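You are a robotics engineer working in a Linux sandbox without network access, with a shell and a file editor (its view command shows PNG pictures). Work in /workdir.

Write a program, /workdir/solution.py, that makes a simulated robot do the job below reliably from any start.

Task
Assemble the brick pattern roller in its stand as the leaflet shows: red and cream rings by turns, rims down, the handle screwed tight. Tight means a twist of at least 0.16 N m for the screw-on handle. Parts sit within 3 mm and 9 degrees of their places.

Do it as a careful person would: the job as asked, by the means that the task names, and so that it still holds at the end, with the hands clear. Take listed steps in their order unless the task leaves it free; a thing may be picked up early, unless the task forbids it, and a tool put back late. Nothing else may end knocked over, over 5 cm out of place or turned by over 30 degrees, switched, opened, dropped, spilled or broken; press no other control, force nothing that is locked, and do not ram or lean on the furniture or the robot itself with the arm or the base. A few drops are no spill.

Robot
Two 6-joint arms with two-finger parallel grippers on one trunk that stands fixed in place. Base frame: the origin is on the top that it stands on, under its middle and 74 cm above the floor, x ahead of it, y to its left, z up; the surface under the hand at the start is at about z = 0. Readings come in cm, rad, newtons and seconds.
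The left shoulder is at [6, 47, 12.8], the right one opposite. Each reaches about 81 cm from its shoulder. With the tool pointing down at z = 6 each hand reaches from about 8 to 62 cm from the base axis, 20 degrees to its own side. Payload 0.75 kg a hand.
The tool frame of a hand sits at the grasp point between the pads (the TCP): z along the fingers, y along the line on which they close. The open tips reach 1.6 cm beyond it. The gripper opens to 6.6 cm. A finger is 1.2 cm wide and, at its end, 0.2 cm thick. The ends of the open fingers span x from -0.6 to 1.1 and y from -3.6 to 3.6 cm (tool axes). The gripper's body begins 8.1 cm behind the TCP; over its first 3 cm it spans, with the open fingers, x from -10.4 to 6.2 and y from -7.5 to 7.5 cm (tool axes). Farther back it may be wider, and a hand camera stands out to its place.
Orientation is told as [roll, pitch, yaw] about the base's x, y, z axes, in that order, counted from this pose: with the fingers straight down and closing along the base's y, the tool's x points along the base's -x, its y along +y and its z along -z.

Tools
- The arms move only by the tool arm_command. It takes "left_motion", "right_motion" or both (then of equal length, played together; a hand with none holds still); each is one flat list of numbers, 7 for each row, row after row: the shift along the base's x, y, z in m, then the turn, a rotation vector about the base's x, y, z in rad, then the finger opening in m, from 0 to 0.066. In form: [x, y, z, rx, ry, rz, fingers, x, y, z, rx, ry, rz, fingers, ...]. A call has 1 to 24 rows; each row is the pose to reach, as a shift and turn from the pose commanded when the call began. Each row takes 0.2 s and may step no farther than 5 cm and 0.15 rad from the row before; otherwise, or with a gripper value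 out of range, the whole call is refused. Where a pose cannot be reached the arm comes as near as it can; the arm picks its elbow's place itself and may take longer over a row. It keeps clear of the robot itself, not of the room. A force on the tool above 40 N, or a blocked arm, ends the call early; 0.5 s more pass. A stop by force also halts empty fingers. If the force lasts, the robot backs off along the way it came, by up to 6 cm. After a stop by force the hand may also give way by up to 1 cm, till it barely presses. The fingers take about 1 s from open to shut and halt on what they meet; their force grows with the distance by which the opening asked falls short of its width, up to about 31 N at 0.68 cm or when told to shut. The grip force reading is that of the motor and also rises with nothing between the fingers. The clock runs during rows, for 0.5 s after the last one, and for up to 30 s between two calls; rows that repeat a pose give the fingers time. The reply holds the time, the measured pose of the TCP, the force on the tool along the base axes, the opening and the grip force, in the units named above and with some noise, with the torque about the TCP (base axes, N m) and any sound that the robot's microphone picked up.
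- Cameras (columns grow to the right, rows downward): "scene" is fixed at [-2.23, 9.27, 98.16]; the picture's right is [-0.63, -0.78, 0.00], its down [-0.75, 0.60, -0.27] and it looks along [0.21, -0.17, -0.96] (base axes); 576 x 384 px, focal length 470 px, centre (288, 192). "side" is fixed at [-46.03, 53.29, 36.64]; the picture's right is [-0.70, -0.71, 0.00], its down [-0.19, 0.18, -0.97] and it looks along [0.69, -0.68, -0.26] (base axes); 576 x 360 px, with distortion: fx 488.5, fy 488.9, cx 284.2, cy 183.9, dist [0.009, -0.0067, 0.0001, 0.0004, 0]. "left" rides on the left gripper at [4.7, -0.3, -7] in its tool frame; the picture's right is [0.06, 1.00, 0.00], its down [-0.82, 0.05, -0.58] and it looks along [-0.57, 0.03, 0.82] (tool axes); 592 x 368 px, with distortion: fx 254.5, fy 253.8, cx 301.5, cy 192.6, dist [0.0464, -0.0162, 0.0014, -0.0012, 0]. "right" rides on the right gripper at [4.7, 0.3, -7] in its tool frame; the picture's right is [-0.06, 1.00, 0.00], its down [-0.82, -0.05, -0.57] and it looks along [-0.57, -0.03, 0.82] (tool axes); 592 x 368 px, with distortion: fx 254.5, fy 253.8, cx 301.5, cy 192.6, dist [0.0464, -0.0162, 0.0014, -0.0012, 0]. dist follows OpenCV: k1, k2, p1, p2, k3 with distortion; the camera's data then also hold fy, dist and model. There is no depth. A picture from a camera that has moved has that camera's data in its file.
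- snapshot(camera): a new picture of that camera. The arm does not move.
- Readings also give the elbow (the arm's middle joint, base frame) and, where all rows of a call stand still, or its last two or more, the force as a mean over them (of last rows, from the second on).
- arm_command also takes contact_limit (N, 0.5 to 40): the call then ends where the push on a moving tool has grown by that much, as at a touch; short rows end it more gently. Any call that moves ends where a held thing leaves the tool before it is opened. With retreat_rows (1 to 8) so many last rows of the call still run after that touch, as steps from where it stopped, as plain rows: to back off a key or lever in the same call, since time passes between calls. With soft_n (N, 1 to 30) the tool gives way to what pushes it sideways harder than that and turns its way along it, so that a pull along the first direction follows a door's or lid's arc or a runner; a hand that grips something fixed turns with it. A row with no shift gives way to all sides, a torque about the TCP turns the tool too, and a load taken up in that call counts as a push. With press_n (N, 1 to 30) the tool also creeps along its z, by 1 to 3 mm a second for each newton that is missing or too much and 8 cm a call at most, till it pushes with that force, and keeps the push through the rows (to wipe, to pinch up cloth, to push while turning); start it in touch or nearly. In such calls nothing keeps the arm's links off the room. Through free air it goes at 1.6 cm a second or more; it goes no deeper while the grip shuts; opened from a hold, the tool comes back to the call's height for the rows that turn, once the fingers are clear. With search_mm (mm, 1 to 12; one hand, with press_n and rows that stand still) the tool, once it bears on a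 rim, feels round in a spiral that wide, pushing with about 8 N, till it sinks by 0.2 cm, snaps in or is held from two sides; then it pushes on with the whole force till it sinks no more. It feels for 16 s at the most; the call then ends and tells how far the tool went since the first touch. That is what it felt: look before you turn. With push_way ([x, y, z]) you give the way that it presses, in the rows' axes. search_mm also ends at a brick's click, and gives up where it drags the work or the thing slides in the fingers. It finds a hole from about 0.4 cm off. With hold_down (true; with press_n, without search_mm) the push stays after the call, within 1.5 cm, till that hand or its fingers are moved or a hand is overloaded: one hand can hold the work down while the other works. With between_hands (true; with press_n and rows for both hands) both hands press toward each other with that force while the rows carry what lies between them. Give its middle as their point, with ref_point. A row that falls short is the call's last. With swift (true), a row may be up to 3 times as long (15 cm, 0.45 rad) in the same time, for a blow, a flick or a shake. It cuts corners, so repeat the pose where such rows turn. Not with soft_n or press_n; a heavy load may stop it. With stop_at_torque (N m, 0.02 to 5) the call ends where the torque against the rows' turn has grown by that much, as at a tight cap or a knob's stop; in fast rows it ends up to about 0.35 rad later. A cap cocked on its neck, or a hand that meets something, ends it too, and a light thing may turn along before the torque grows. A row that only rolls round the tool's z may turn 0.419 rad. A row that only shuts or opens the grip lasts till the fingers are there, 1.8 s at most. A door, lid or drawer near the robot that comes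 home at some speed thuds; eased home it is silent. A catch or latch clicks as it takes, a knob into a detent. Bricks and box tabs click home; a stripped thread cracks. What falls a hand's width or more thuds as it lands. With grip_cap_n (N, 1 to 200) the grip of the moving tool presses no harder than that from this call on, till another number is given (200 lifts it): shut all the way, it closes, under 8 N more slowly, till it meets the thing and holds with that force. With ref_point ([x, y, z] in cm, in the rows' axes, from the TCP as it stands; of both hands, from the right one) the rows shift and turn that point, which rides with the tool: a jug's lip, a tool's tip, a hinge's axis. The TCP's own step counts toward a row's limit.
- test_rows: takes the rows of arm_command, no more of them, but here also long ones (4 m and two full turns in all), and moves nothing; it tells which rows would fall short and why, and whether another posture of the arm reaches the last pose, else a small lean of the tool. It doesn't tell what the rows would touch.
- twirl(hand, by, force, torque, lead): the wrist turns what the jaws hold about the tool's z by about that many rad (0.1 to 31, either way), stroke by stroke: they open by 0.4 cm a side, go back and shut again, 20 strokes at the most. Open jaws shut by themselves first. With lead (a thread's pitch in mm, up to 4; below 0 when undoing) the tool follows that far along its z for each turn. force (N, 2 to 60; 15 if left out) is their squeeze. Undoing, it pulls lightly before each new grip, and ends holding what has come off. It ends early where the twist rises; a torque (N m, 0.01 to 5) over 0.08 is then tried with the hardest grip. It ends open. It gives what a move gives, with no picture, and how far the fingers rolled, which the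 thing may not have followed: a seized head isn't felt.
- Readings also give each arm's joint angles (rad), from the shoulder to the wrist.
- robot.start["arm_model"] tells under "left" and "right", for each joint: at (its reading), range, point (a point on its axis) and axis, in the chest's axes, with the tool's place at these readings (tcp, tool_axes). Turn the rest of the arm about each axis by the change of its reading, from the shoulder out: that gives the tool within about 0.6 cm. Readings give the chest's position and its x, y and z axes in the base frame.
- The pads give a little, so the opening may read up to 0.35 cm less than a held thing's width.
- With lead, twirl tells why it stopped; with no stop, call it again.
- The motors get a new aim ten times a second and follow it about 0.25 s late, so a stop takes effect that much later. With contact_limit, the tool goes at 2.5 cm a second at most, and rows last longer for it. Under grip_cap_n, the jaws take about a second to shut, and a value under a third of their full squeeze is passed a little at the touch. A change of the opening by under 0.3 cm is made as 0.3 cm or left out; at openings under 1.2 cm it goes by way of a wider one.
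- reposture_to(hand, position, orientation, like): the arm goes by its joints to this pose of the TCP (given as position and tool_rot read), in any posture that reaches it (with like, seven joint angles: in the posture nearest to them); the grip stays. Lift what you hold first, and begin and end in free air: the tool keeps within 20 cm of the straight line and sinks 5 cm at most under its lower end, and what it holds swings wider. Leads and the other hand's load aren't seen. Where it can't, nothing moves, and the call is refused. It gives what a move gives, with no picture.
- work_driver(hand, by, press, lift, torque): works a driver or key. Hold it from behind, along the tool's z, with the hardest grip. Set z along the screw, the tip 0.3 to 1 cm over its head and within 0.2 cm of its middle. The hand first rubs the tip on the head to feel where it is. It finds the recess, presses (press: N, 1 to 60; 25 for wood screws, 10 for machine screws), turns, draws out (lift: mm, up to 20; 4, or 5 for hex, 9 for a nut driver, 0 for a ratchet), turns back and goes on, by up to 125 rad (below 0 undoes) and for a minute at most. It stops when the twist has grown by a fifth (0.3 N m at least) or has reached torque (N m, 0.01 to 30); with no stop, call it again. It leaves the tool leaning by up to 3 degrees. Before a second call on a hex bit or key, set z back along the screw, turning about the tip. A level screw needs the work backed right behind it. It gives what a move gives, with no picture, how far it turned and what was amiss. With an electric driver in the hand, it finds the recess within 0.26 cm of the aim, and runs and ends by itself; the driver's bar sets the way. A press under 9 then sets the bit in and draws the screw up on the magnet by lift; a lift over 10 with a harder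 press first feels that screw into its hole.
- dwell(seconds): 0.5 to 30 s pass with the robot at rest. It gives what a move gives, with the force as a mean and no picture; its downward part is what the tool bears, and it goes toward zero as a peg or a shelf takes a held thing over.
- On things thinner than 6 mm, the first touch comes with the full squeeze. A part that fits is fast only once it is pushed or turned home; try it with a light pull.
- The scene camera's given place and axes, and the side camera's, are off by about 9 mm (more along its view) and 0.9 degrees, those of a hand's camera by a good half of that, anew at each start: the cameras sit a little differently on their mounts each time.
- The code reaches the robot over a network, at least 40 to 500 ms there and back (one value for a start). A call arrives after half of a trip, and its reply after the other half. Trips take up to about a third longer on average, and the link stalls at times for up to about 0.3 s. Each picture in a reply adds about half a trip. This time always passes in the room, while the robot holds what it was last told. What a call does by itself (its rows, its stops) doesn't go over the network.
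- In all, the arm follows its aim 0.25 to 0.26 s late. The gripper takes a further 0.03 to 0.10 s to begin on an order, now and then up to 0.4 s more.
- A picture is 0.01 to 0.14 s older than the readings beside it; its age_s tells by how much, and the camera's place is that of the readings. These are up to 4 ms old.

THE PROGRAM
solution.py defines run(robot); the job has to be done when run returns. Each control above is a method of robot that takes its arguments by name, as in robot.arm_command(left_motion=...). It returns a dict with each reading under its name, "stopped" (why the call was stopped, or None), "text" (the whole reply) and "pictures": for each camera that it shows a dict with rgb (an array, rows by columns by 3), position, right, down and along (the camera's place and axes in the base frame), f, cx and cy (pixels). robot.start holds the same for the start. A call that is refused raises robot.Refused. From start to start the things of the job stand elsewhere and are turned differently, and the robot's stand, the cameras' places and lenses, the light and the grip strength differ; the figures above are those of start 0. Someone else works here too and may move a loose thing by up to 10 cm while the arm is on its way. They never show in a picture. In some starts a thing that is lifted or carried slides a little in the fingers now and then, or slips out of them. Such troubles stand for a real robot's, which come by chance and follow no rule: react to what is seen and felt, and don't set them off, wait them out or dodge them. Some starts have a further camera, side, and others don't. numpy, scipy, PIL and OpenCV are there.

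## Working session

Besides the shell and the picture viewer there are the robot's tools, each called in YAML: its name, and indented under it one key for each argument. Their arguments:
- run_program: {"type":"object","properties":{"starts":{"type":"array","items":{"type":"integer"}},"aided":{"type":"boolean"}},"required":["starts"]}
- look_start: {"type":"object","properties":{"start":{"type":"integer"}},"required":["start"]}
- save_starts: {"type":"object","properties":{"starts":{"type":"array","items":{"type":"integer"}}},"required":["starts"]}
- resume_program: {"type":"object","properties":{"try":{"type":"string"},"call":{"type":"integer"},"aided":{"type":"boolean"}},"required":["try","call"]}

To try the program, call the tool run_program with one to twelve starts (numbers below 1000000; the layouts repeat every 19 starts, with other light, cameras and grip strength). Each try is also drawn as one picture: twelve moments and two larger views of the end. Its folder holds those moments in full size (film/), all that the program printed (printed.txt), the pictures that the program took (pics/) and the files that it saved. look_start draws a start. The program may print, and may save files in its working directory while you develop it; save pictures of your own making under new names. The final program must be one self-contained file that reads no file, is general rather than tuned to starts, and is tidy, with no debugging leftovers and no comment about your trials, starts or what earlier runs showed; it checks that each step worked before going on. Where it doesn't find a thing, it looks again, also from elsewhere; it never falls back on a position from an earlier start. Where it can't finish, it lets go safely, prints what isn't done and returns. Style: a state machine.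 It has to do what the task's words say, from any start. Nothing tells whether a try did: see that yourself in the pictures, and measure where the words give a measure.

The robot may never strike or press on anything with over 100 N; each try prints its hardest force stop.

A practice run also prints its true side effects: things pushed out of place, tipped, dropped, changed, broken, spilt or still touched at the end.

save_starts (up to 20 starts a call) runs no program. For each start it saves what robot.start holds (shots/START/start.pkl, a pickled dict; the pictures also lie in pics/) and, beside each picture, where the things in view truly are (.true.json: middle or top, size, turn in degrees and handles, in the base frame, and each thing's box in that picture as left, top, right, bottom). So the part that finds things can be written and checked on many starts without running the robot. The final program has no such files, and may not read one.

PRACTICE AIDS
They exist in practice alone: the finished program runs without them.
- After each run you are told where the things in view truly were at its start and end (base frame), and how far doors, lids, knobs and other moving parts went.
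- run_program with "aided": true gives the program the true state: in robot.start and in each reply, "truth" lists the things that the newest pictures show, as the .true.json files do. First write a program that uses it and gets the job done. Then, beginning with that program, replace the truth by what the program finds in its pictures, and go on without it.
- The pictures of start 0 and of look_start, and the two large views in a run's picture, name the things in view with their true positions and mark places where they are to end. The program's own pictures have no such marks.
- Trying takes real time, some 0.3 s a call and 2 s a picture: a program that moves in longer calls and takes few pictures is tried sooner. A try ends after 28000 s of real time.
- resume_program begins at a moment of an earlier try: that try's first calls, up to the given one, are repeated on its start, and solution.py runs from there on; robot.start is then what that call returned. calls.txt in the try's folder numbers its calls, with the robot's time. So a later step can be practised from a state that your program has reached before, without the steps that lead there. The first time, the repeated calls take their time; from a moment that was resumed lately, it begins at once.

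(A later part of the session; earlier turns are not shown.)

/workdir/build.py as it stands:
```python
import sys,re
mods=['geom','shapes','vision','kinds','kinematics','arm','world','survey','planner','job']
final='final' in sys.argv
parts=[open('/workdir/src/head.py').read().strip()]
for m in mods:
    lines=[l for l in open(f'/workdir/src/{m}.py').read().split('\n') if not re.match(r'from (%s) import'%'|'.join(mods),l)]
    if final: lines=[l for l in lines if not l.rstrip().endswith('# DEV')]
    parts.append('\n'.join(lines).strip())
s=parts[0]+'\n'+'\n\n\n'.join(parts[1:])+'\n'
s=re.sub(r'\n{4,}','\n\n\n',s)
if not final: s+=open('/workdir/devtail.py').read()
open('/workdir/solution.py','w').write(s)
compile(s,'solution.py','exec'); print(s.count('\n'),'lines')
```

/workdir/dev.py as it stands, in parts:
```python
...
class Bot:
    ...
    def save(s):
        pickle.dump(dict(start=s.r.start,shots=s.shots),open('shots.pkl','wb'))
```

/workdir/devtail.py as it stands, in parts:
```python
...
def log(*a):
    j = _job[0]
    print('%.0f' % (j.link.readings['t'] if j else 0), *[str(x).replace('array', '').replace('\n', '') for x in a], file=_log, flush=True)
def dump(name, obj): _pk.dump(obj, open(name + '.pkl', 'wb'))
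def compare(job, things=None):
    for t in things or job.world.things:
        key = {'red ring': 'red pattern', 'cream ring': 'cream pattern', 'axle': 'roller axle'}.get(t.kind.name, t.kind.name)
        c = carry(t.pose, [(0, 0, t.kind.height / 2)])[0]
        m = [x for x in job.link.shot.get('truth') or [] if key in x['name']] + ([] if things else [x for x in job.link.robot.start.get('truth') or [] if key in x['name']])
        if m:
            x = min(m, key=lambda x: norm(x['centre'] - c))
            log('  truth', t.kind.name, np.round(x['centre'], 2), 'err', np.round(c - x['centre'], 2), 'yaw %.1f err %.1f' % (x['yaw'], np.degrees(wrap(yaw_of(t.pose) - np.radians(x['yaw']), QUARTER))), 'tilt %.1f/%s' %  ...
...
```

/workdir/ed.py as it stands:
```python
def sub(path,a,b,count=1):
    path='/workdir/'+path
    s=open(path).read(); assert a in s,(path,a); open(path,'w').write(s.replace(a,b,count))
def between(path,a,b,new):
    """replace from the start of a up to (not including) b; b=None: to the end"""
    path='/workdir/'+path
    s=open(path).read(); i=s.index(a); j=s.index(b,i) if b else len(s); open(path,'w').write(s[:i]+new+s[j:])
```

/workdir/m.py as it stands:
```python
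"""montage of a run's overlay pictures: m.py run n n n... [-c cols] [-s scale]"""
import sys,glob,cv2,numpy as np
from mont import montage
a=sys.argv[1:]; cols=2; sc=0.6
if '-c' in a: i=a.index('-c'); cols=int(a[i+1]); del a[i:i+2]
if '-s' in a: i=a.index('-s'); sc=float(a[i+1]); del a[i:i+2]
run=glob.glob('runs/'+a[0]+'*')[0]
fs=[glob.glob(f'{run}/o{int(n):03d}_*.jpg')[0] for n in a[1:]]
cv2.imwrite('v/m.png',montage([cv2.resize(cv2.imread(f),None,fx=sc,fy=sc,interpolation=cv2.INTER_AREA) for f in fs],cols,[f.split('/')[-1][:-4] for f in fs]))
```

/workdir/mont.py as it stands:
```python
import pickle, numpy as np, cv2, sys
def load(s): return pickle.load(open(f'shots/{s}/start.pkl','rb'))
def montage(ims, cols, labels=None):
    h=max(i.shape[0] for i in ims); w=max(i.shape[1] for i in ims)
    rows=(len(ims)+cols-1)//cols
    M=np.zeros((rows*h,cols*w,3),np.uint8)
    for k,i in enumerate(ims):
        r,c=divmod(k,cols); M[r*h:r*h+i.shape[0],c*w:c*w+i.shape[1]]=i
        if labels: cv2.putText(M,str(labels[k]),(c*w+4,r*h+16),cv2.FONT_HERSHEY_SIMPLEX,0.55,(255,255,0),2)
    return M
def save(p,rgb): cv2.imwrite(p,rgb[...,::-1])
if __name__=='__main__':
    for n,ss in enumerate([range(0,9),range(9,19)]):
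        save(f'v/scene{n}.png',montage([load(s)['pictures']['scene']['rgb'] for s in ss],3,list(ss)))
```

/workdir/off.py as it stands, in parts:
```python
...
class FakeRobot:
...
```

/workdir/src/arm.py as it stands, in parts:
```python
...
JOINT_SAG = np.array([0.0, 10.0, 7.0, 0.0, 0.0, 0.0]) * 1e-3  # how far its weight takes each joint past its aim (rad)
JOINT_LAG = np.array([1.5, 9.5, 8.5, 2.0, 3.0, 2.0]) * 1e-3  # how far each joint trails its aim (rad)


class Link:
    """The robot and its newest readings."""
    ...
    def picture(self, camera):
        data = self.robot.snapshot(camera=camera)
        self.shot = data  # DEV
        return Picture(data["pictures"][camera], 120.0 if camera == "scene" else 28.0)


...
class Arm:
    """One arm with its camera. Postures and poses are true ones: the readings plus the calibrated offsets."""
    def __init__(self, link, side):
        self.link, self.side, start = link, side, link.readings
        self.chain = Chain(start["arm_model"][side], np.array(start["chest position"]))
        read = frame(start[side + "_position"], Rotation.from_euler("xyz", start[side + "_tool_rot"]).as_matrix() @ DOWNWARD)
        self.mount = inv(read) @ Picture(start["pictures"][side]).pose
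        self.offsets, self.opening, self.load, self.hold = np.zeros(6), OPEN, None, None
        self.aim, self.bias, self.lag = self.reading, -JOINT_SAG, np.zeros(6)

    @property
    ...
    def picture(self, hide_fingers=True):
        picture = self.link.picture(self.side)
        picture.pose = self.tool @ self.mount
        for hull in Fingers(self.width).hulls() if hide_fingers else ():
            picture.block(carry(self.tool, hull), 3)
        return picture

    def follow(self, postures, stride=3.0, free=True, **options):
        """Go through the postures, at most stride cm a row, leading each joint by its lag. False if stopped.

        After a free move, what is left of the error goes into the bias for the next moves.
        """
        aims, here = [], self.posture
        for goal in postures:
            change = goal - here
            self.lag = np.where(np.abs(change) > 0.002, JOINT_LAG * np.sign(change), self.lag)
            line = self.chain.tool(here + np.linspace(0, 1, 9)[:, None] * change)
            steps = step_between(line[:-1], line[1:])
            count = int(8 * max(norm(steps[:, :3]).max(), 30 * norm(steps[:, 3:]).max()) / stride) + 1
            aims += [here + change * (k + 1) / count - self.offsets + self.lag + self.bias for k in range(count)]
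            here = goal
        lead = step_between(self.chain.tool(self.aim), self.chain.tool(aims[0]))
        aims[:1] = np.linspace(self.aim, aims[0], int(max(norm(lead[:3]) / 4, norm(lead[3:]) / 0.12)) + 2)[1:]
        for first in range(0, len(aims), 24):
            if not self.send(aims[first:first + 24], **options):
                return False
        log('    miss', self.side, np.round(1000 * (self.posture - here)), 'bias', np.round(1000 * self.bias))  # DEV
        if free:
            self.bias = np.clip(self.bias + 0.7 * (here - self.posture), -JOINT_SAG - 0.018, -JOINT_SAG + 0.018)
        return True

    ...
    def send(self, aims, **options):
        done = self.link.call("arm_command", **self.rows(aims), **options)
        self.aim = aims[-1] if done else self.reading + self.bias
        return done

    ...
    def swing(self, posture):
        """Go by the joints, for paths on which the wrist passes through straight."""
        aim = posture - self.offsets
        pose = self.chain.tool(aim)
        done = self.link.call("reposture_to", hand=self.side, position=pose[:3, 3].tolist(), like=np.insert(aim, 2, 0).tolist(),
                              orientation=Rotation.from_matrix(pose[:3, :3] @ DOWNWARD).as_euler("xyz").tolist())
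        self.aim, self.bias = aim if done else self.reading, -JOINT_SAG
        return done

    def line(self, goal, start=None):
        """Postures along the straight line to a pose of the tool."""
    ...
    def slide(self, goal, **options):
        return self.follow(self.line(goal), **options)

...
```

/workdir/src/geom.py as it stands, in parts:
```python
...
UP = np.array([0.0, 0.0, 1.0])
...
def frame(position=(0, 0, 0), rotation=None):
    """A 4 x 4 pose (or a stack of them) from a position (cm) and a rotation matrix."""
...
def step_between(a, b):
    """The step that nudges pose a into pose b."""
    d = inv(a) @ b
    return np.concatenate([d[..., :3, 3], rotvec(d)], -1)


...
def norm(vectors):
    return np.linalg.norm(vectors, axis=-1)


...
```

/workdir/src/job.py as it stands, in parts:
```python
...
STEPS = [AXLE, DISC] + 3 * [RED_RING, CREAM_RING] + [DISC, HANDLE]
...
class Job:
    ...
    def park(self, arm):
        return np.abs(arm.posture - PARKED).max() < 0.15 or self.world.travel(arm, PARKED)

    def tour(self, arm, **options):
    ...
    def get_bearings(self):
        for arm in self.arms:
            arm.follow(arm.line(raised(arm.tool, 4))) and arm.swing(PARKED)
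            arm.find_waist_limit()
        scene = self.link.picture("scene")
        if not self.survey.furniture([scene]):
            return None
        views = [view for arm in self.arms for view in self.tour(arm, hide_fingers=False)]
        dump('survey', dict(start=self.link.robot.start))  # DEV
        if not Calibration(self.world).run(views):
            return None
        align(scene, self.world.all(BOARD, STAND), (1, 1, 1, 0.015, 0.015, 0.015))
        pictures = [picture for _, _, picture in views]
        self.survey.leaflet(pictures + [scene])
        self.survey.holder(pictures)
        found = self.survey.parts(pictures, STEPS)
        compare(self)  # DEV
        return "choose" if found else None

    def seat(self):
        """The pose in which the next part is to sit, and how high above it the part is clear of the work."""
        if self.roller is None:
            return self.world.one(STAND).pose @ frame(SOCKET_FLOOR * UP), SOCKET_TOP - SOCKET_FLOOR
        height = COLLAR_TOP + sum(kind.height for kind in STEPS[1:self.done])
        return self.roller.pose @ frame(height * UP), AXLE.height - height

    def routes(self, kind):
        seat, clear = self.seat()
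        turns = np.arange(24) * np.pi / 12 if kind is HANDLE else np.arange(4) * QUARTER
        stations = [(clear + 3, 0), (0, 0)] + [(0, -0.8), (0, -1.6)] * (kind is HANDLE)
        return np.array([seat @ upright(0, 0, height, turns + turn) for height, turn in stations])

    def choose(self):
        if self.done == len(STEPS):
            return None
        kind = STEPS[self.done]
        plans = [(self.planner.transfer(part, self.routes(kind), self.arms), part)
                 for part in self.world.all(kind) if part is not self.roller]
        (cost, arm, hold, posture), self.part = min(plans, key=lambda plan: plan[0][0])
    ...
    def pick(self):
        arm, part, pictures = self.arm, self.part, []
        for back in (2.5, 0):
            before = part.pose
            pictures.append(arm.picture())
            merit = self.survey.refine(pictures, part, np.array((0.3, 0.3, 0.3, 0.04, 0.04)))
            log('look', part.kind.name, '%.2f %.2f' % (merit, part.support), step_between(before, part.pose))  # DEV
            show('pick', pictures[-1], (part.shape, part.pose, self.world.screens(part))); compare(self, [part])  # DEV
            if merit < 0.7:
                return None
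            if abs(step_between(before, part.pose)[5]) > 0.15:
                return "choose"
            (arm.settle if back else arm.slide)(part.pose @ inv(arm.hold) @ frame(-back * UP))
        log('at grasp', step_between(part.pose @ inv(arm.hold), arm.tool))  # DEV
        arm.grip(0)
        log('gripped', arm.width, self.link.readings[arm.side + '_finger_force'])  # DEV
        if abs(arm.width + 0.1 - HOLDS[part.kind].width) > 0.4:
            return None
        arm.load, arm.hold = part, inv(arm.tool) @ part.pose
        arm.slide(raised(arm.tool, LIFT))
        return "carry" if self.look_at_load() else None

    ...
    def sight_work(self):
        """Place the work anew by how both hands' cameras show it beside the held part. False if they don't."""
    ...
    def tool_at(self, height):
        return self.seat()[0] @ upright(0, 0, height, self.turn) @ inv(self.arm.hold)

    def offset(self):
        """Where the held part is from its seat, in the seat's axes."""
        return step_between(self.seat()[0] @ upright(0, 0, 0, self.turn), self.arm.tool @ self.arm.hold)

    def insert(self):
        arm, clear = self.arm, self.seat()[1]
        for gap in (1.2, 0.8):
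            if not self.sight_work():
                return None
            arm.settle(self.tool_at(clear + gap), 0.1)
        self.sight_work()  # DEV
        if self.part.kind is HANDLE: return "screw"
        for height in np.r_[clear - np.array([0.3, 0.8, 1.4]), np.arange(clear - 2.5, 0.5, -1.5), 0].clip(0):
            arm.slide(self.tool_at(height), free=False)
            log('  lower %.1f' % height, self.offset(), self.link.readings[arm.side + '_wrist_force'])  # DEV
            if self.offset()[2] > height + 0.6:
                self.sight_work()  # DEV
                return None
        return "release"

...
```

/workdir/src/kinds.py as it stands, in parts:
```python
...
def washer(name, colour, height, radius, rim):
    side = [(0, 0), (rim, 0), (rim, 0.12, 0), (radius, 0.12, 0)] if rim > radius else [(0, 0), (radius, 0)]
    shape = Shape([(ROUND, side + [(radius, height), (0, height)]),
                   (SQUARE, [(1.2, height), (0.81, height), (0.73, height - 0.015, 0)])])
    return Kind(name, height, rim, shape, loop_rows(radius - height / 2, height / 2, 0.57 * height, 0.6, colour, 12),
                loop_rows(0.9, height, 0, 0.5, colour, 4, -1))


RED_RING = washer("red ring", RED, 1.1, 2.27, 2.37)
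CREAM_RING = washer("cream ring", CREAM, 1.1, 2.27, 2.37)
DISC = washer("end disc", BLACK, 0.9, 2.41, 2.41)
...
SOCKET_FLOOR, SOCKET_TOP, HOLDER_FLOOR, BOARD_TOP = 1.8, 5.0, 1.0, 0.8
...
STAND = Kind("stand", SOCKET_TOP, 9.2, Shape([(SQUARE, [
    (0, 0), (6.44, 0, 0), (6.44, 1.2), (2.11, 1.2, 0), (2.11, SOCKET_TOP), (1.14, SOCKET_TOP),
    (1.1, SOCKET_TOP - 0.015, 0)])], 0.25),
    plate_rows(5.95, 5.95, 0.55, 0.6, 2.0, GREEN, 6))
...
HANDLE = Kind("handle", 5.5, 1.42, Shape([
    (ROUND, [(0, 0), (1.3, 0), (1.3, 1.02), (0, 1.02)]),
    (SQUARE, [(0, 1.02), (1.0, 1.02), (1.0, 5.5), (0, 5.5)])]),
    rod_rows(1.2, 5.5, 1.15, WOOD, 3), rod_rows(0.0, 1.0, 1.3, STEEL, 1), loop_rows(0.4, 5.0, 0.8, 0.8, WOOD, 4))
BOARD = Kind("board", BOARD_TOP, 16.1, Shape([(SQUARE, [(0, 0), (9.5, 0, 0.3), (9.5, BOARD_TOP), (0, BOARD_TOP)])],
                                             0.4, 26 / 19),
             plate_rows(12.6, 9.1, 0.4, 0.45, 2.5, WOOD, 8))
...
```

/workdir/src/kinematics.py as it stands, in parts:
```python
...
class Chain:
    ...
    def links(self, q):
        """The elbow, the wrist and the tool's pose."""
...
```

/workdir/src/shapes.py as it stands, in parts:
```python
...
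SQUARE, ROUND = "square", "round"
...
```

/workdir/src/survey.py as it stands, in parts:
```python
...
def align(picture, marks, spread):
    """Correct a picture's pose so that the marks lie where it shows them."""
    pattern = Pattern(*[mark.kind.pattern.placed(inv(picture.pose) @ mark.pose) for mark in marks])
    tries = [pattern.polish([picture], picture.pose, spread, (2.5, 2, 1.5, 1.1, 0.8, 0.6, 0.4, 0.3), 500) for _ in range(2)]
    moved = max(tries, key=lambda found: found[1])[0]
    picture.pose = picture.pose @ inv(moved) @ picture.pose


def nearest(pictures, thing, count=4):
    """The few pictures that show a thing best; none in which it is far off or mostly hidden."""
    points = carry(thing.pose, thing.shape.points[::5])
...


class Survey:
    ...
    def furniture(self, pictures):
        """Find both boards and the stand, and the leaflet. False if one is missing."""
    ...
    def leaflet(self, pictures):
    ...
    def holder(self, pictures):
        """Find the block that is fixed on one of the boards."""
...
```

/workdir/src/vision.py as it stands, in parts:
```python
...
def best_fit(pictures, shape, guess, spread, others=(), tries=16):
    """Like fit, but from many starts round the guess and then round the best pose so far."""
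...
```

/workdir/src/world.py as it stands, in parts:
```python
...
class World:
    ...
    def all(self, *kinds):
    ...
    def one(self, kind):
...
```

View /workdir/v/m.png

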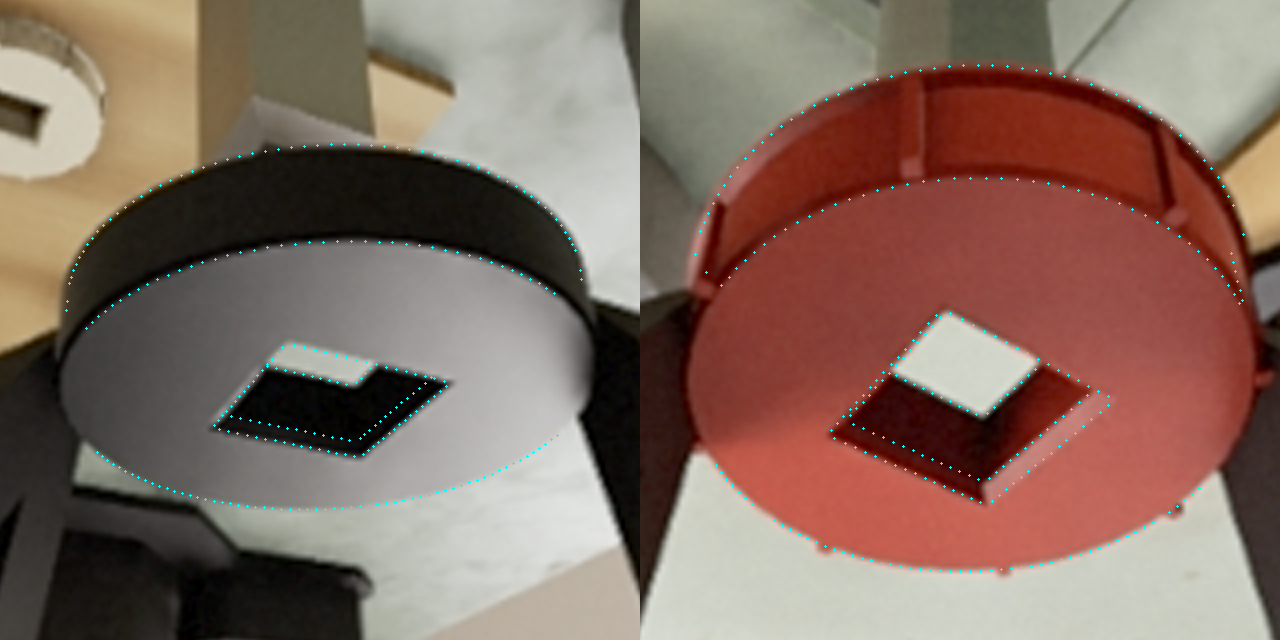

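```bash
cd /workdir && export OMP_NUM_THREADS=1 && python - <<'EOF'
from ed import *
sub('src/kinds.py',"(SQUARE, [(1.2, height), (0.81, height), (0.73, height - 0.015, 0)])])","(SQUARE, [(1.2, height), (0.835, height, 0.7), (0.73, height - 0.13, 0.7), (0.73, 0.14), (0.835, 0, 0)])],\n                  bore=0.8)")
sub('src/kinds.py',"RED, 1.1, 2.27","RED, 1.1, 2.25"); sub('src/kinds.py',"CREAM, 1.1, 2.27","CREAM, 1.1, 2.25")
sub('src/arm.py',"        self.aim, self.bias, self.lag = self.reading, -JOINT_SAG, np.zeros(6)\n","        self.aim, self.leads, self.ways = self.reading, LEADS.copy(), np.zeros(6, int)\n")
sub('src/arm.py',"# how far each joint trails its aim (rad)\n","# how far each joint trails its aim (rad)\nLEADS = np.outer(JOINT_LAG, (-1, 1)) - JOINT_SAG[:, None]\n")
sub('src/arm.py',"            self.lag = np.where(np.abs(change) > 0.002, JOINT_LAG * np.sign(change), self.lag)\n","            self.ways = np.where(np.abs(change) > 0.002, change > 0, self.ways)\n")
sub('src/arm.py'," - self.offsets + self.lag + self.bias for"," - self.offsets + self.leads[range(6), self.ways] for")
between('src/arm.py',"        log('    miss'","        return True",'''        log('    miss', self.side, np.round(1000 * (self.posture - here)), 'lead', np.round(1000 * self.leads[range(6), self.ways]))  # DEV
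        if free:
            self.leads[range(6), self.ways] += 0.7 * (here - self.posture)
            self.leads = np.clip(self.leads, LEADS - 0.018, LEADS + 0.018)
''')
sub('src/arm.py',"self.reading + self.bias","self.reading - JOINT_SAG")
sub('src/arm.py',"self.aim, self.bias = aim if done else self.reading, -JOINT_SAG","self.aim = aim if done else self.reading - JOINT_SAG")
between('src/job.py',"        align(scene","    def seat(self)",'''        align(scene, self.world.all(BOARD, STAND), (1, 1, 1, 0.015, 0.015, 0.015))
        self.scene_pose = scene.pose
        return self.take_stock([picture for _, _, picture in views], scene)

    def take_stock(self, pictures, scene):
        self.survey.leaflet(pictures + [scene])
        self.survey.holder(pictures)
        if self.roller:
            self.roller.pose = self.world.one(STAND).pose @ frame(SOCKET_FLOOR * UP)
            self.world.things.append(self.roller)
        found = self.survey.parts(pictures, STEPS[self.done:])
        compare(self)  # DEV
        return "choose" if found else None

    def look_round(self):
        for arm in self.arms:
            self.park(arm)
        scene = self.link.picture("scene")
        scene.pose = self.scene_pose
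        pictures = [picture for arm in self.arms for _, _, picture in self.tour(arm)]
        if not self.survey.furniture([scene]):
            return None
        for thing in self.world.all(BOARD, STAND):
            thing.pose = best_fit(nearest(pictures, thing), thing.shape, thing.pose, np.array((0.4, 0.4, 0.1, 0.002, 0.002, 0.02)), tries=4)[0]
        return self.take_stock(pictures, scene)

''')
sub('src/job.py','''            if merit < 0.7:
                return None
            if abs(step_between(before, part.pose)[5]) > 0.15:''','''            if merit < 0.9:
                return "look_round"
            if abs(step_between(before, part.pose)[5]) > 0.25:''')
sub('src/job.py',"        self.sight_work()  # DEV\n        if self.part.kind is HANDLE","        if self.part.kind is HANDLE")
sub('src/job.py',"            arm.slide(self.tool_at(height), free=False)\n","            arm.slide(self.tool_at(height - push), free=False)\n            push = np.clip(push + 0.7 * (self.offset()[2] - height), -0.4, 0.4)\n")
sub('src/job.py',"arm, clear = self.arm, self.seat()[1]","arm, clear, push = self.arm, self.seat()[1], 0.0")
s=open('devtail.py').read()
s+='''_raw = []; _send = Arm.send
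def _send2(self, aims, **k):
    q0, a0 = self.reading, self.aim; r = _send(self, aims, **k)
    _raw.append((self.side, a0, q0, np.array(aims), self.reading, self.load is not None, r, self.link.readings[self.side + '_wrist_force'], self.link.readings[self.side + '_moment'])); dump('raw', _raw)
    return r
Arm.send = _send2
'''
open('devtail.py','w').write(s)
EOF
python build.py; (python t2.py 014_start206 014_start198 014_start201 014_start191 | grep -v calibration | cut -c1-100; python t3.py 014_start206 014_start198 014_start201 014_start191) > v/a.txt & (python t2.py 014_start194 014_start197 014_start203 013_start120 013_start3 | grep -v calibration| cut -c1-100; python t3.py 014_start194 014_start197 014_start203 013_start120 013_start3) > v/b.txt; wait; cat v/a.txt v/b.txt | grep -v "^   \|fingers" | cut -c1-260
```

```text
1468 lines
014_start206 True 5.9s
014_start198 True 5.9s
014_start201 True 5.8s
014_start191 True 5.4s
014_start206 True 28.5s
  acc [('axl', '1.17 0.69'), ('red', '1.37 0.68'), ('cre', '1.34 0.63'), ('han', '1.31 0.72'), ('red', '1.28 0.63'), ('red', '1.27 0.59'), ('cre', '1.25 0.57'), ('end', '1.25 0.59'), ('cre', '1.23 0.52'), ('end', '1.22 0.62')]
  rej [('axl', '1.00 0.63', ([ 33.5, -33.4,   0. ]), 48), ('han', '0.97 0.59', ([ 11.5, -22.9,   0.8]), 2), ('han', '0.96 0.56', ([ 32.4, -31.8,   2.2]), 92)]
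  err [ 0.8 -0.1 -0. ] [('axl', 15.2, -4, 7), ('red', 0.1, 0, 1), ('cre', 0.2, -1, 4), ('han', 23.3, 1, 86), ('red', 0.2, -1, 5), ('red', 0.2, -1, 1), ('cre', 0.3, -1, 5), ('end', 0.7, -1, 7), ('cre', 0.1, 0, 5), ('end', 0.6, 1, 4)]
014_start198 True 28.2s
  acc [('cre', '1.55 0.75'), ('axl', '1.34 0.77'), ('cre', '1.49 0.70'), ('end', '1.44 0.69'), ('end', '1.43 0.68'), ('red', '1.42 0.68'), ('cre', '1.39 0.64'), ('red', '1.35 0.67'), ('red', '1.33 0.64'), ('han', '1.16 0.68')]
  rej [('han', '1.29 0.70', ([ 47.9, -33.2,   1.9]), 89), ('han', '1.24 0.70', ([ 47.1, -33. ,   2.9]), 91), ('axl', '0.95 0.48', ([ 44. , -34.5,  -0.1]), 31), ('axl', '0.94 0.48', ([ 43.8, -34.5,   0.1]), 31), ('axl', '0.82 0.46', ([ 44.2, -34.2,   0.5]), 23)
  err [0.  0.2 0.1] [('cre', 0.1, -1, 1), ('axl', 0.6, 0, -1), ('cre', 0.1, 0, 2), ('end', 0.3, -1, 2), ('end', 0.2, 0, 3), ('red', 0.1, 1, 1), ('cre', 0.1, -1, 1), ('red', 0.3, 1, -2), ('red', 0.1, 1, 2), ('han', 0.5, 0, 2)]
014_start201 True 28.4s
  acc [('end', '1.44 0.68'), ('end', '1.35 0.63'), ('cre', '1.34 0.61'), ('axl', '1.09 0.57'), ('red', '1.27 0.59'), ('red', '1.27 0.59'), ('cre', '1.27 0.55'), ('cre', '1.24 0.53'), ('red', '1.19 0.59'), ('han', '0.91 0.58')]
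  rej [('axl', '1.01 0.52', ([ 37. , -31.4,   0.2]), 31), ('han', '1.21 0.66', ([ 41.8, -32. ,   1.7]), 89), ('han', '1.20 0.65', ([ 42.5, -32.1,   1.3]), 92), ('han', '0.90 0.41', ([ 25.7, -27.3,  -0.2]), 0), ('han', '0.83 0.53', ([ 45.2, -40.4,   2.9]), 86)]
  err [0.1 0.2 0. ] [('end', 0.2, 0, 2), ('end', 0.2, 1, 4), ('cre', 0.3, 1, 3), ('axl', 0.2, -1, 1), ('red', 0.1, 1, 4), ('red', 0.1, 1, 4), ('cre', 0.0, 1, 4), ('cre', 0.1, -3, 4), ('red', 0.4, 4, -4), ('han', 0.4, -1, 1)]
014_start191 True 28.0s
  acc [('axl', '1.29 0.69'), ('cre', '1.29 0.59'), ('red', '1.22 0.55'), ('cre', '1.19 0.52'), ('red', '1.15 0.49'), ('cre', '1.14 0.46'), ('end', '1.11 0.51'), ('end', '1.04 0.48'), ('red', '1.04 0.47'), ('han', '0.89 0.51')]
  rej [('han', '1.07 0.55', ([ 42.6, -21.7,   1.6]), 88), ('axl', '0.85 0.41', ([ 38.1, -22.9,  -0.3]), 35), ('han', '0.88 0.47', ([ 38.9, -22.6,   1.3]), 8), ('han', '0.86 0.43', ([ 42.9, -21.1,   2.5]), 102), ('han', '0.83 0.42', ([ 38.3, -22.7,  -0.1]), 10)
  err [ 0.3 -0.   0.1] [('axl', 0.1, 4, -1), ('cre', 0.3, 2, -3), ('red', 0.3, 1, 3), ('cre', 0.3, 1, 3), ('red', 0.1, 1, 14), ('cre', 0.3, 2, 2), ('end', 0.3, 0, 3), ('end', 0.3, -1, 3), ('red', 0.3, -1, 2), ('han', 0.5, 0, 1)]
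014_start194 True 5.0s
014_start197 True 5.9s
014_start203 True 5.9s
013_start120 True 5.6s
013_start3 True 5.8s
014_start194 True 30.8s
  acc [('axl', '1.28 0.67'), ('end', '1.43 0.69'), ('red', '1.41 0.68'), ('end', '1.40 0.67'), ('cre', '1.34 0.60'), ('cre', '1.30 0.57'), ('red', '1.30 0.60'), ('red', '1.26 0.60'), ('cre', '1.17 0.56'), ('han', '1.14 0.63')]
  rej [('han', '1.09 0.55', ([ 43.9, -21.6,   3.6]), 114), ('han', '0.93 0.49', ([ 37.3, -22.7,   1.9]), 69)]
  err [0.1 0.5 0. ] [('axl', 0.1, 1, -1), ('end', 0.1, 1, 3), ('red', 0.1, 2, 4), ('end', 0.1, -3, -2), ('cre', 0.3, 0, 2), ('cre', 0.2, 0, 3), ('red', 0.2, 0, 5), ('red', 0.2, 1, 2), ('cre', 0.2, 4, -2), ('han', 0.2, -3, 2)]
014_start197 True 28.3s
  acc [('red', '1.43 0.71'), ('cre', '1.40 0.66'), ('end', '1.40 0.66'), ('red', '1.35 0.63'), ('end', '1.34 0.63'), ('cre', '1.27 0.60'), ('red', '1.24 0.55'), ('cre', '1.20 0.56'), ('axl', '0.96 0.62'), ('han', '1.10 0.65')]
  rej []
  err [-0.4 -0.   0. ] [('red', 0.2, 2, 1), ('cre', 0.4, -1, 1), ('end', 0.3, 0, 1), ('red', 0.2, 1, 4), ('end', 0.3, -1, 3), ('cre', 0.0, 2, 2), ('red', 0.1, 1, 4), ('cre', 0.1, 0, 3), ('axl', 0.4, -1, 3), ('han', 0.4, 0, 2)]
014_start203 True 28.3s
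  acc [('axl', '1.30 0.73'), ('red', '1.42 0.69'), ('cre', '1.42 0.66'), ('cre', '1.38 0.62'), ('cre', '1.38 0.66'), ('end', '1.37 0.65'), ('red', '1.36 0.65'), ('end', '1.32 0.64'), ('red', '1.28 0.59'), ('han', '1.16 0.67')]
  rej [('han', '1.24 0.69', ([ 41.7, -30.9,   2.4]), 83), ('han', '1.23 0.69', ([ 41.7, -30.9,   2.4]), 83), ('axl', '0.86 0.44', ([ 37.6, -31.9,   1.2]), 22), ('han', '1.01 0.51', ([ 37.6, -31.8,   1.1]), 13), ('han', '0.99 0.51', ([ 37.6, -31.8,   1.1]), 13)
  err [-0.1 -0.1 -0.2] [('axl', 0.4, 0, 0), ('red', 0.3, 1, 4), ('cre', 0.3, 0, 3), ('cre', 0.1, 0, 4), ('cre', 0.2, 2, -3), ('end', 0.0, 0, 1), ('red', 0.2, -1, 3), ('end', 0.2, 0, 2), ('red', 0.1, 0, 2), ('han', 0.1, 0, 2)]
013_start120 True 33.8s
  acc [('red', '1.47 0.77'), ('red', '1.41 0.73'), ('cre', '1.33 0.59'), ('cre', '1.25 0.54'), ('cre', '1.23 0.53'), ('red', '1.22 0.57'), ('axl', '1.01 0.53'), ('end', '1.15 0.53'), ('end', '1.14 0.54'), ('han', '1.07 0.64')]
  rej [('han', '1.04 0.54', ([ 38.8, -17.8,   3.5]), 119), ('han', '0.95 0.52', ([ 33.2, -18.1,   0.3]), 60), ('han', '0.82 0.52', ([ 25.6, -29.4,  -1.6]), 17)]
  err [ 0.2  0.1 -0.2] [('red', 0.2, -1, 6), ('red', 0.4, -4, -1), ('cre', 0.3, -1, 3), ('cre', 0.1, 2, 4), ('cre', 0.1, 0, 3), ('red', 0.2, -1, 0), ('axl', 0.2, 0, -1), ('end', 0.1, 4, -1), ('end', 0.1, 1, 2), ('han', 0.4, 1, 1)]
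013_start3 True 29.7s
  acc [('end', '1.41 0.72'), ('cre', '1.35 0.63'), ('cre', '1.30 0.57'), ('end', '1.30 0.61'), ('red', '1.27 0.59'), ('red', '1.23 0.56'), ('red', '1.21 0.55'), ('axl', '1.00 0.60'), ('cre', '1.19 0.49'), ('han', '1.16 0.68')]
  rej [('han', '0.83 0.54', ([ 41.7, -37.3,   0.9]), 35)]
  err [-0.3  0.2  0. ] [('end', 0.1, -1, 1), ('cre', 0.1, -3, -2), ('cre', 0.1, 4, 2), ('end', 0.1, 2, 5), ('red', 0.1, 0, 6), ('red', 0.1, 0, 2), ('red', 0.2, 1, 2), ('axl', 0.1, 1, 0), ('cre', 0.1, -1, 3), ('han', 0.2, 1, 1)]
```

run_program:
  starts: [0]
  aided: true

```text
start 0: the program ran to its end; ended at 658 s after 371 calls; force stops 0; side effects: rol handle is still touched; picture: runs/022_start0/film.png
truly, at the start (base frame, cm): roller stand middle [17.3, -2.1, 2.5], turned -89.0 degrees; roller axle middle [25.5, -27.5, 8.3], turned -90.0 degrees; end disc middle [11.5, -19.0, 1.3], turned -90.0 degrees; red pattern ring middle [11.0, 21.0, 1.4], turned -90.0 degrees; cream pattern ring middle [17.7, 12.0, 1.4], turned 1.0 degrees; red pattern ring middle [8.7, 13.3, 1.4], turned 76.0 degrees; cream pattern ring middle [28.0, 21.0, 1.4], turned -90.0 degrees; red pattern ring middle [20.9, 24.8, 1.4], turned -85.0 degrees; cream pattern ring middle [26.3, 12.9, 1.4], turned -59.0 degrees; end disc middle [25.5, -19.0, 1.3], turned -90.0 degrees; screw-on handle middle [11.5, -28.0, 3.6], turned -90.0 degrees; roller leaflet middle [46.6, -9.7, 13.3], turned -89.0 degrees; ring parts board middle [19.5, 16.5, 0.4], turned -90.0 degrees; axle parts board middle [19.5, -23.5, 1.9], turned -90.0 degrees; grey trial tile middle [51.0, -41.5, 0.4], turned -99.0 degrees
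truly, at the end (base frame, cm): roller stand middle [17.3, -2.1, 2.5], turned -89.0 degrees; roller axle middle [17.3, -2.1, 9.1], turned 1.0 degrees; end disc middle [17.3, -2.2, 7.6], turned -89.0 degrees; red pattern ring middle [17.3, -2.1, 13.0], turned -89.0 degrees; cream pattern ring middle [17.3, -2.1, 11.9], turned 1.0 degrees; red pattern ring middle [17.3, -2.2, 10.8], turned 91.0 degrees; cream pattern ring middle [17.3, -2.2, 9.7], turned -89.0 degrees; red pattern ring middle [17.3, -2.1, 8.6], turned -89.0 degrees; cream pattern ring middle [17.3, -2.2, 14.1], turned 2.0 degrees; end disc middle [17.3, -2.2, 15.1], turned -89.0 degrees; screw-on handle middle [17.4, -2.1, 19.7], turned -90.0 degrees; ring parts board middle [19.5, 16.5, 0.4], turned -90.0 degrees; axle parts board middle [19.5, -23.5, 1.9], turned -90.0 degrees; roller leaflet middle [46.6, -9.7, 13.3], turned -89.0 degrees
```

```bash
cd /workdir && grep "STATE\|look \|at grasp\|gripped\|lower 0.0\|real time\|TEXT" runs/022_start0/log.txt | grep -v "STATE \(release\|carry\|insert\)" | cut -c1-130 | tail -75; grep -c settle runs/022_start0/log.txt
```

```text
0 STATE get_bearings call 0 done 0
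84 STATE choose call 45 done 0
118 STATE pick call 46 done 0
118 look axle 1.22 0.73 [ 0.234 -0.305 -0.005 -0.017 -0.001 -0.001]
123 look axle 1.21 0.72 [ 0.011  0.195 -0.073  0.018 -0.002  0.001]
125 at grasp [-0.058 -0.112 -0.099 -0.     0.003  0.003]
128 gripped 1.35 30.8
162   lower 0.0 [ 0.008 -0.094  0.152 -0.002  0.    -0.007] [0.6, -0.3, 6.3]
165 STATE choose call 77 done 1
176 STATE pick call 79 done 1
176 look end disc 1.29 0.81 [ 0.357  0.111  0.107  0.014  0.011 -0.017]
178 look end disc 1.26 0.80 [-0.024  0.039 -0.076  0.004  0.006  0.   ]
180 at grasp [ 0.02  -0.013  0.022 -0.001  0.     0.003]
184 gripped 4.73 31.2
218   lower 0.0 [-0.021  0.031  0.083  0.003  0.002  0.002] [0.9, 2.4, 4.4]
221 STATE choose call 111 done 2
233 STATE pick call 114 done 2
233 look red ring 1.49 0.77 [ 0.103 -0.118  0.033 -0.043  0.065 -0.01 ]
235 look red ring 1.38 0.66 [ 0.018 -0.014  0.038  0.009 -0.008  0.001]
238 at grasp [-0.052 -0.026 -0.016 -0.    -0.002  0.002]
241 gripped 4.47 31.0
277   lower 0.0 [-0.042 -0.052  0.143 -0.     0.004 -0.001] [0.3, -1.9, 4.8]
280 STATE choose call 147 done 3
288 STATE pick call 149 done 3
288 look cream ring 1.50 0.75 [ 0.271 -0.131 -0.19   0.01   0.033  0.012]
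296 look cream ring 1.25 0.58 [ 0.024 -0.106 -0.053 -0.007 -0.001  0.005]
298 at grasp [-0.047  0.015  0.07   0.003 -0.002 -0.005]
301 gripped 4.42 30.8
332   lower 0.0 [-0.084 -0.029 -0.002  0.002  0.006  0.004] [0.9, -2.5, 4.6]
335 STATE choose call 181 done 4
345 STATE pick call 183 done 4
345 look red ring 1.44 0.75 [ 0.118 -0.168  0.108 -0.001 -0.039 -0.004]
349 look red ring 1.46 0.74 [-0.013 -0.008  0.02   0.024  0.01  -0.016]
351 at grasp [-0.122  0.202 -0.127 -0.008 -0.003  0.003]
354 gripped 4.45 31.1
387   lower 0.0 [-0.024 -0.089 -0.031 -0.001  0.002  0.001] [1.7, -0.9, 4.7]
390 STATE choose call 214 done 5
397 STATE pick call 216 done 5
397 look cream ring 1.49 0.75 [ 0.27  -0.298 -0.042  0.014 -0.013 -0.008]
400 look cream ring 1.43 0.70 [-0.064 -0.004 -0.073 -0.001 -0.005 -0.004]
402 at grasp [-0.252  0.143 -0.154  0.001 -0.002 -0.002]
405 gripped 4.42 30.5
440   lower 0.0 [-0.105 -0.025  0.04   0.004  0.005 -0.001] [1.2, -1.8, 4.9]
443 STATE choose call 247 done 6
452 STATE pick call 249 done 6
452 look red ring 1.48 0.76 [ 0.227 -0.243  0.391 -0.008 -0.038  0.013]
460 look red ring 1.43 0.70 [-0.015 -0.052 -0.065  0.008 -0.001  0.   ]
462 at grasp [ 0.009 -0.017  0.044 -0.001 -0.005 -0.002]
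465 gripped 4.42 31.4
499   lower 0.0 [-0.016 -0.055  0.009 -0.003 -0.002 -0.006] [1.7, -2.1, 4.4]
502 STATE choose call 282 done 7
514 STATE pick call 285 done 7
514 look cream ring 1.37 0.72 [-0.13  -0.275  0.049  0.064 -0.015  0.026]
522 look cream ring 1.30 0.68 [ 0.063  0.243 -0.227 -0.002  0.01  -0.026]
524 at grasp [ 0.111  0.211  0.123 -0.006 -0.001 -0.01 ]
527 gripped 4.45 31.0
559   lower 0.0 [-0.018 -0.019  0.019  0.002  0.005  0.001] [1.4, 2.1, 4.5]
563 STATE choose call 316 done 8
570 STATE pick call 318 done 8
570 look end disc 1.30 0.80 [ 0.496  0.111  0.162 -0.005  0.009  0.02 ]
574 look end disc 0.95 0.60 [-0.121  0.002 -0.089  0.     0.008 -0.017]
576 at grasp [-0.143 -0.141 -0.055  0.002 -0.001 -0.006]
580 gripped 4.78 30.5
609   lower 0.0 [-0.003 -0.004 -0.058  0.     0.    -0.004] [1.1, 1.3, 5.4]
612 STATE choose call 346 done 9
620 STATE pick call 348 done 9
620 look handle 1.20 0.71 [ 0.104  0.26  -0.296  0.042 -0.051 -0.001]
624 look handle 1.12 0.63 [ 0.074  0.002  0.024  0.005 -0.01  -0.017]
627 at grasp [ 0.048 -0.022 -0.031  0.     0.001 -0.003]
629 gripped 2.08 31.1
658 STATE screw call 371 done 9
658 real time 365 cpu 71
94
```

```bash
cd /workdir && cat > t8.py <<'EOF'
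from off import *
R=sum((pickle.load(open(f'runs/{r}/raw.pkl','rb')) for r in sys.argv[1:]),[])
st=load(0); link=Link(FakeRobot(st)); A={s:Arm(link,s) for s in ('left','right')}
rows=[]
for side,a0,q0,aims,q,ld,ok,f,m in R:
    if not ok: continue
    path=np.vstack([a0,aims]); 
    # last monotone run of each joint's aim
    run=np.zeros(6)
    for j in range(6):
        d=np.diff(path[:,j]); d=d[np.abs(d)>1e-5]
        if len(d):
            s=np.sign(d[-1]); k=len(d)
            while k and np.sign(d[k-1])==s: k-=1
            run[j]=d[k:].sum()
    e,w,T=A[side].chain.links(q); sh=A[side].chain.shoulder
    com=T[:3,3]-14*T[:3,2]; hd=np.array([np.cos(A[side].chain.sense*q[0]),np.sin(A[side].chain.sense*q[0]),0])
    rows.append((side=='left',run,q-aims[-1],[(e-sh)@hd,(w-sh)@hd,(com-sh)@hd,(com-e)@hd,norm((com-w)[:2])],np.abs(path[-1]-path[-2]),q))
L=np.array([r[0] for r in rows]); RUN,E,G,V,Q=(np.array([r[k] for r in rows]) for k in range(1,6))
import matplotlib
EOF
sed -i '$d' t8.py; cat >> t8.py <<'EOF'
W=np.full((900,1500,3),255,np.uint8)
for j in range(6):
    ox,oy=(j%3)*500,(j//3)*450+225
    cv2.line(W,(ox,oy),(ox+490,oy),(0,0,0)); 
    for t in (-20,-10,10,20): cv2.line(W,(ox,oy-t*6),(ox+490,oy-t*6),(220,220,220))
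    x=[G[:,2]*8,G[:,2]*8,G[:,3]*10,Q[:,3]*150+250,G[:,4]*50,Q[:,5]*70+250][j]
    for i in np.flatnonzero(np.abs(RUN[:,j])>0.04):
        cv2.circle(W,(int(ox+x[i]),int(oy-6000*E[i,j])),3,(255,0,0) if RUN[i,j]>0 else (0,0,255),-1 if L[i] else 1)
    cv2.putText(W,str(j),(ox+5,oy-200),0,.7,(0,0,0))
save('v/m.png',W)
EOF
python t8.py 022_start0
```

```text
(no output)
```

View /workdir/v/m.png

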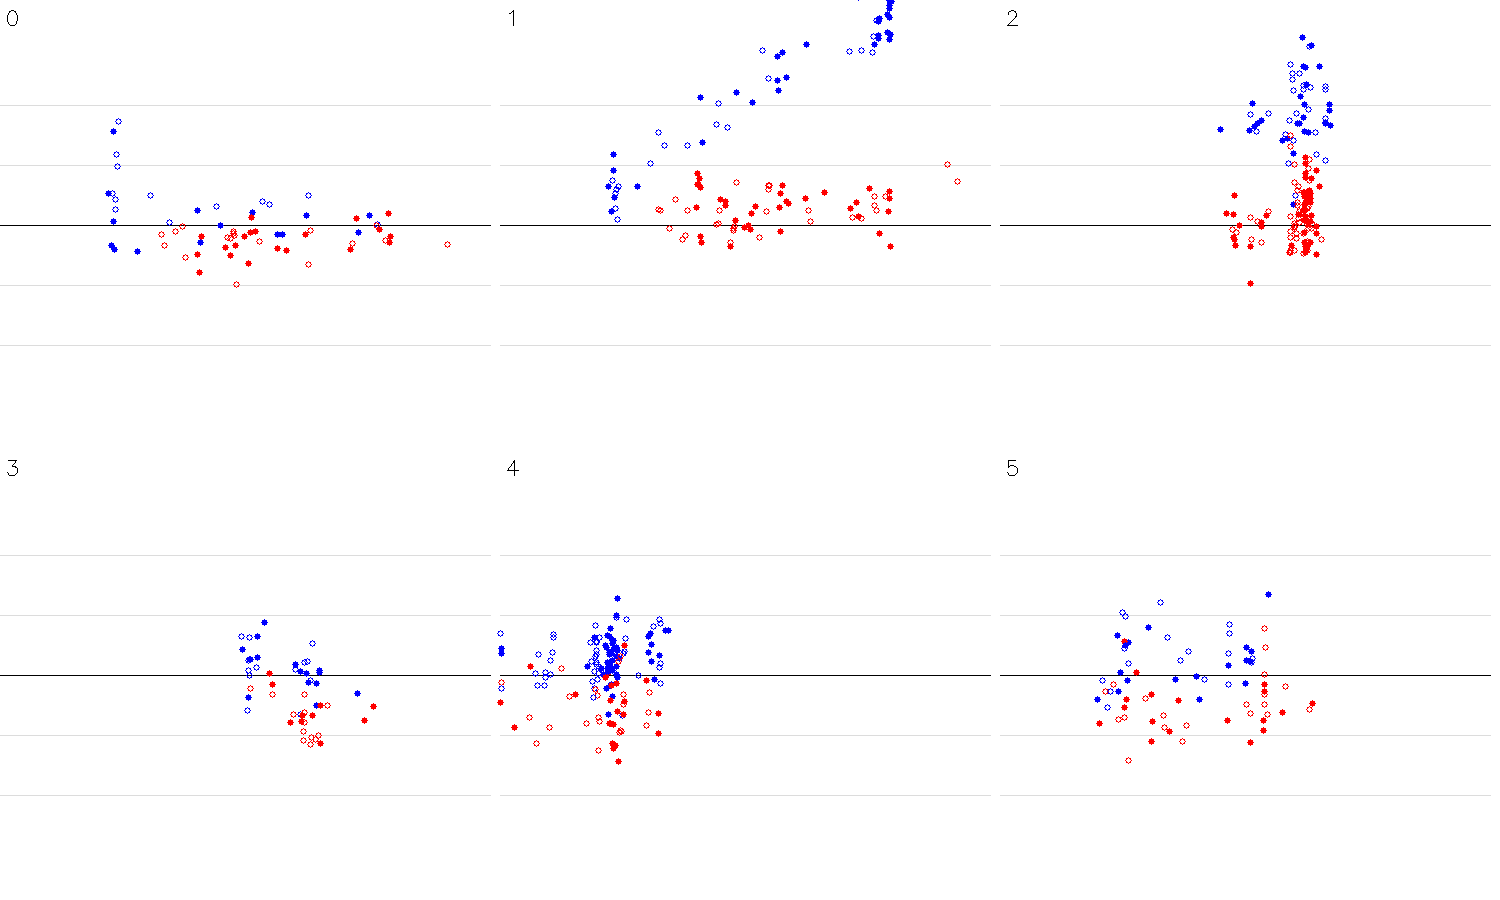

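```bash
cd /workdir && cat >> t8.py <<'EOF'
for j in range(6):
  for s in (-1,1):
    i=np.flatnonzero((RUN[:,j]*s>0.04)&(V[:,j]<0.05)); y=1000*E[i,j]
    out=[f'j{j} {s:+d} n={len(i)} mean {y.mean():.1f} sd {y.std():.1f}']
    for name,cols in {1:[('w',[G[:,1]]),('e,c',[G[:,0],G[:,2]]),('q1',[Q[:,1]])],2:[('c-e',[G[:,3]]),('q',[Q[:,1]+Q[:,2]])],3:[('q3',[np.sin(Q[:,3])*np.sin(Q[:,4])])],4:[('p',[np.sin(Q[:,1]+Q[:,2]+Q[:,4])])]}.get(j,[]):
        X=np.column_stack([np.ones(len(i))]+[c[i] for c in cols]); b=np.linalg.lstsq(X,y,rcond=None)[0]; out.append(f'{name} {np.round(b,2)} sd {(y-X@b).std():.1f}')
    print(' | '.join(out))
EOF
python t8.py 022_start0; tail -22 runs/022_start0/log.txt | cut -c1-200; python m.py 022_start0 $(ls runs/022_start0/o*.jpg | tail -2 | sed 's/.*o0*\([0-9]*\)_.*/\1/')
```

```text
j0 -1 n=17 mean 1.7 sd 3.0
j0 +1 n=22 mean -3.0 sd 2.1
j1 -1 n=51 mean 22.7 sd 11.7 | w [-3.48  0.8 ] sd 2.9 | e,c [10.82  0.56  0.28] sd 2.7 | q1 [23.87 24.  ] sd 2.8
j1 +1 n=53 mean 2.6 sd 3.2 | w [-0.96  0.12] sd 3.0 | e,c [ 7.07  0.34 -0.19] sd 2.8 | q1 [2.81 4.77] sd 2.9
j2 -1 n=35 mean 18.1 sd 3.9 | c-e [10.61  0.25] sd 3.8 | q [18.49 -0.22] sd 3.9
j2 +1 n=96 mean 1.7 sd 4.6 | c-e [-11.71   0.46] sd 4.4 | q [ 9.74 -4.84] sd 4.4
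j3 -1 n=30 mean 1.1 sd 3.6 | q3 [ 2.35 -7.25] sd 3.3
j3 +1 n=24 mean -6.7 sd 3.3 | q3 [ -2.56 -13.48] sd 2.9
j4 -1 n=95 mean 2.6 sd 3.4 | p [1.79 7.4 ] sd 3.2
j4 +1 n=43 mean -5.3 sd 4.4 | p [-5.55  2.45] sd 4.4
j5 -1 n=26 mean 2.6 sd 4.6
j5 +1 n=25 mean -4.5 sd 5.2
647     miss right [ 2. -4.  7. -4. -3.  3.] lead [ -1. -33.   1.  -5.  -6.   2.]
647   settle 2 [-0.055  0.083  0.044 -0.001  0.004  0.002]
649     miss right [-1.  1.  0. -4. -3. -4.] lead [ -3. -30.  -4.  -2.  -3.  -0.]
649   settle end [ 0.133 -0.035  0.037  0.001  0.005 -0.002]
649 in hand 0.61 [0.01  0.005 0.023 0.007 0.002 0.027] width 2.08
649   sight 0.70 0.68 [ 0.333 -0.007  1.374  0.009  0.023  0.036] [0.128 0.033 0.217 0.008 0.01  0.026] moved [ 0.301  0.147  0.327  0.003 -0.014  0.019]
649   pic 68 sight
649   sight 0.70 0.65 [0.103 0.211 1.335 0.014 0.001 0.037] [0.088 0.444 0.336 0.02  0.019 0.037] moved [-0.058  0.015  0.366  0.    -0.003  0.058]
649   pic 69 sight
649 fused [ 0.174 -0.017  1.141  0.01   0.018  0.037]
649   truth handle [17.5 -2.2 20.1] err [-0.46  0.05 -0.2 ] yaw -88.0 err -0.2 tilt 0.9/3
649   truth axle [17.3 -2.1  9.1] err [-0.25  0.05 -0.4 ] yaw 1.0 err -1.3 tilt 1.2/0
653     miss right [-4. -0. -0.  2. -1. -4.] lead [  1. -31.  -4.   1.  -1.   3.]
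653   settle 0 [ 0.112  0.01  -0.041  0.002 -0.002 -0.001]
655     miss right [-3. -2.  3. -2. -3. -0.] lead [ -2. -30.  -4.  -1.  -1.   2.]
655   settle 1 [ 0.135  0.048 -0.035  0.002  0.002  0.003]
656     miss right [ 1. -0. -2.  0.  1.  5.] lead [ -0. -29.  -6.   0.   1.   2.]
656   settle 2 [-0.083 -0.024 -0.062  0.001 -0.     0.003]
658     miss right [-1.  3. -0.  0. -1. -2.] lead [ -1. -29.  -4.   0.  -0.  -1.]
658   settle end [ 0.046 -0.031  0.117 -0.002 -0.001 -0.001]
658 STATE screw call 371 done 9
658 real time 365 cpu 71
```

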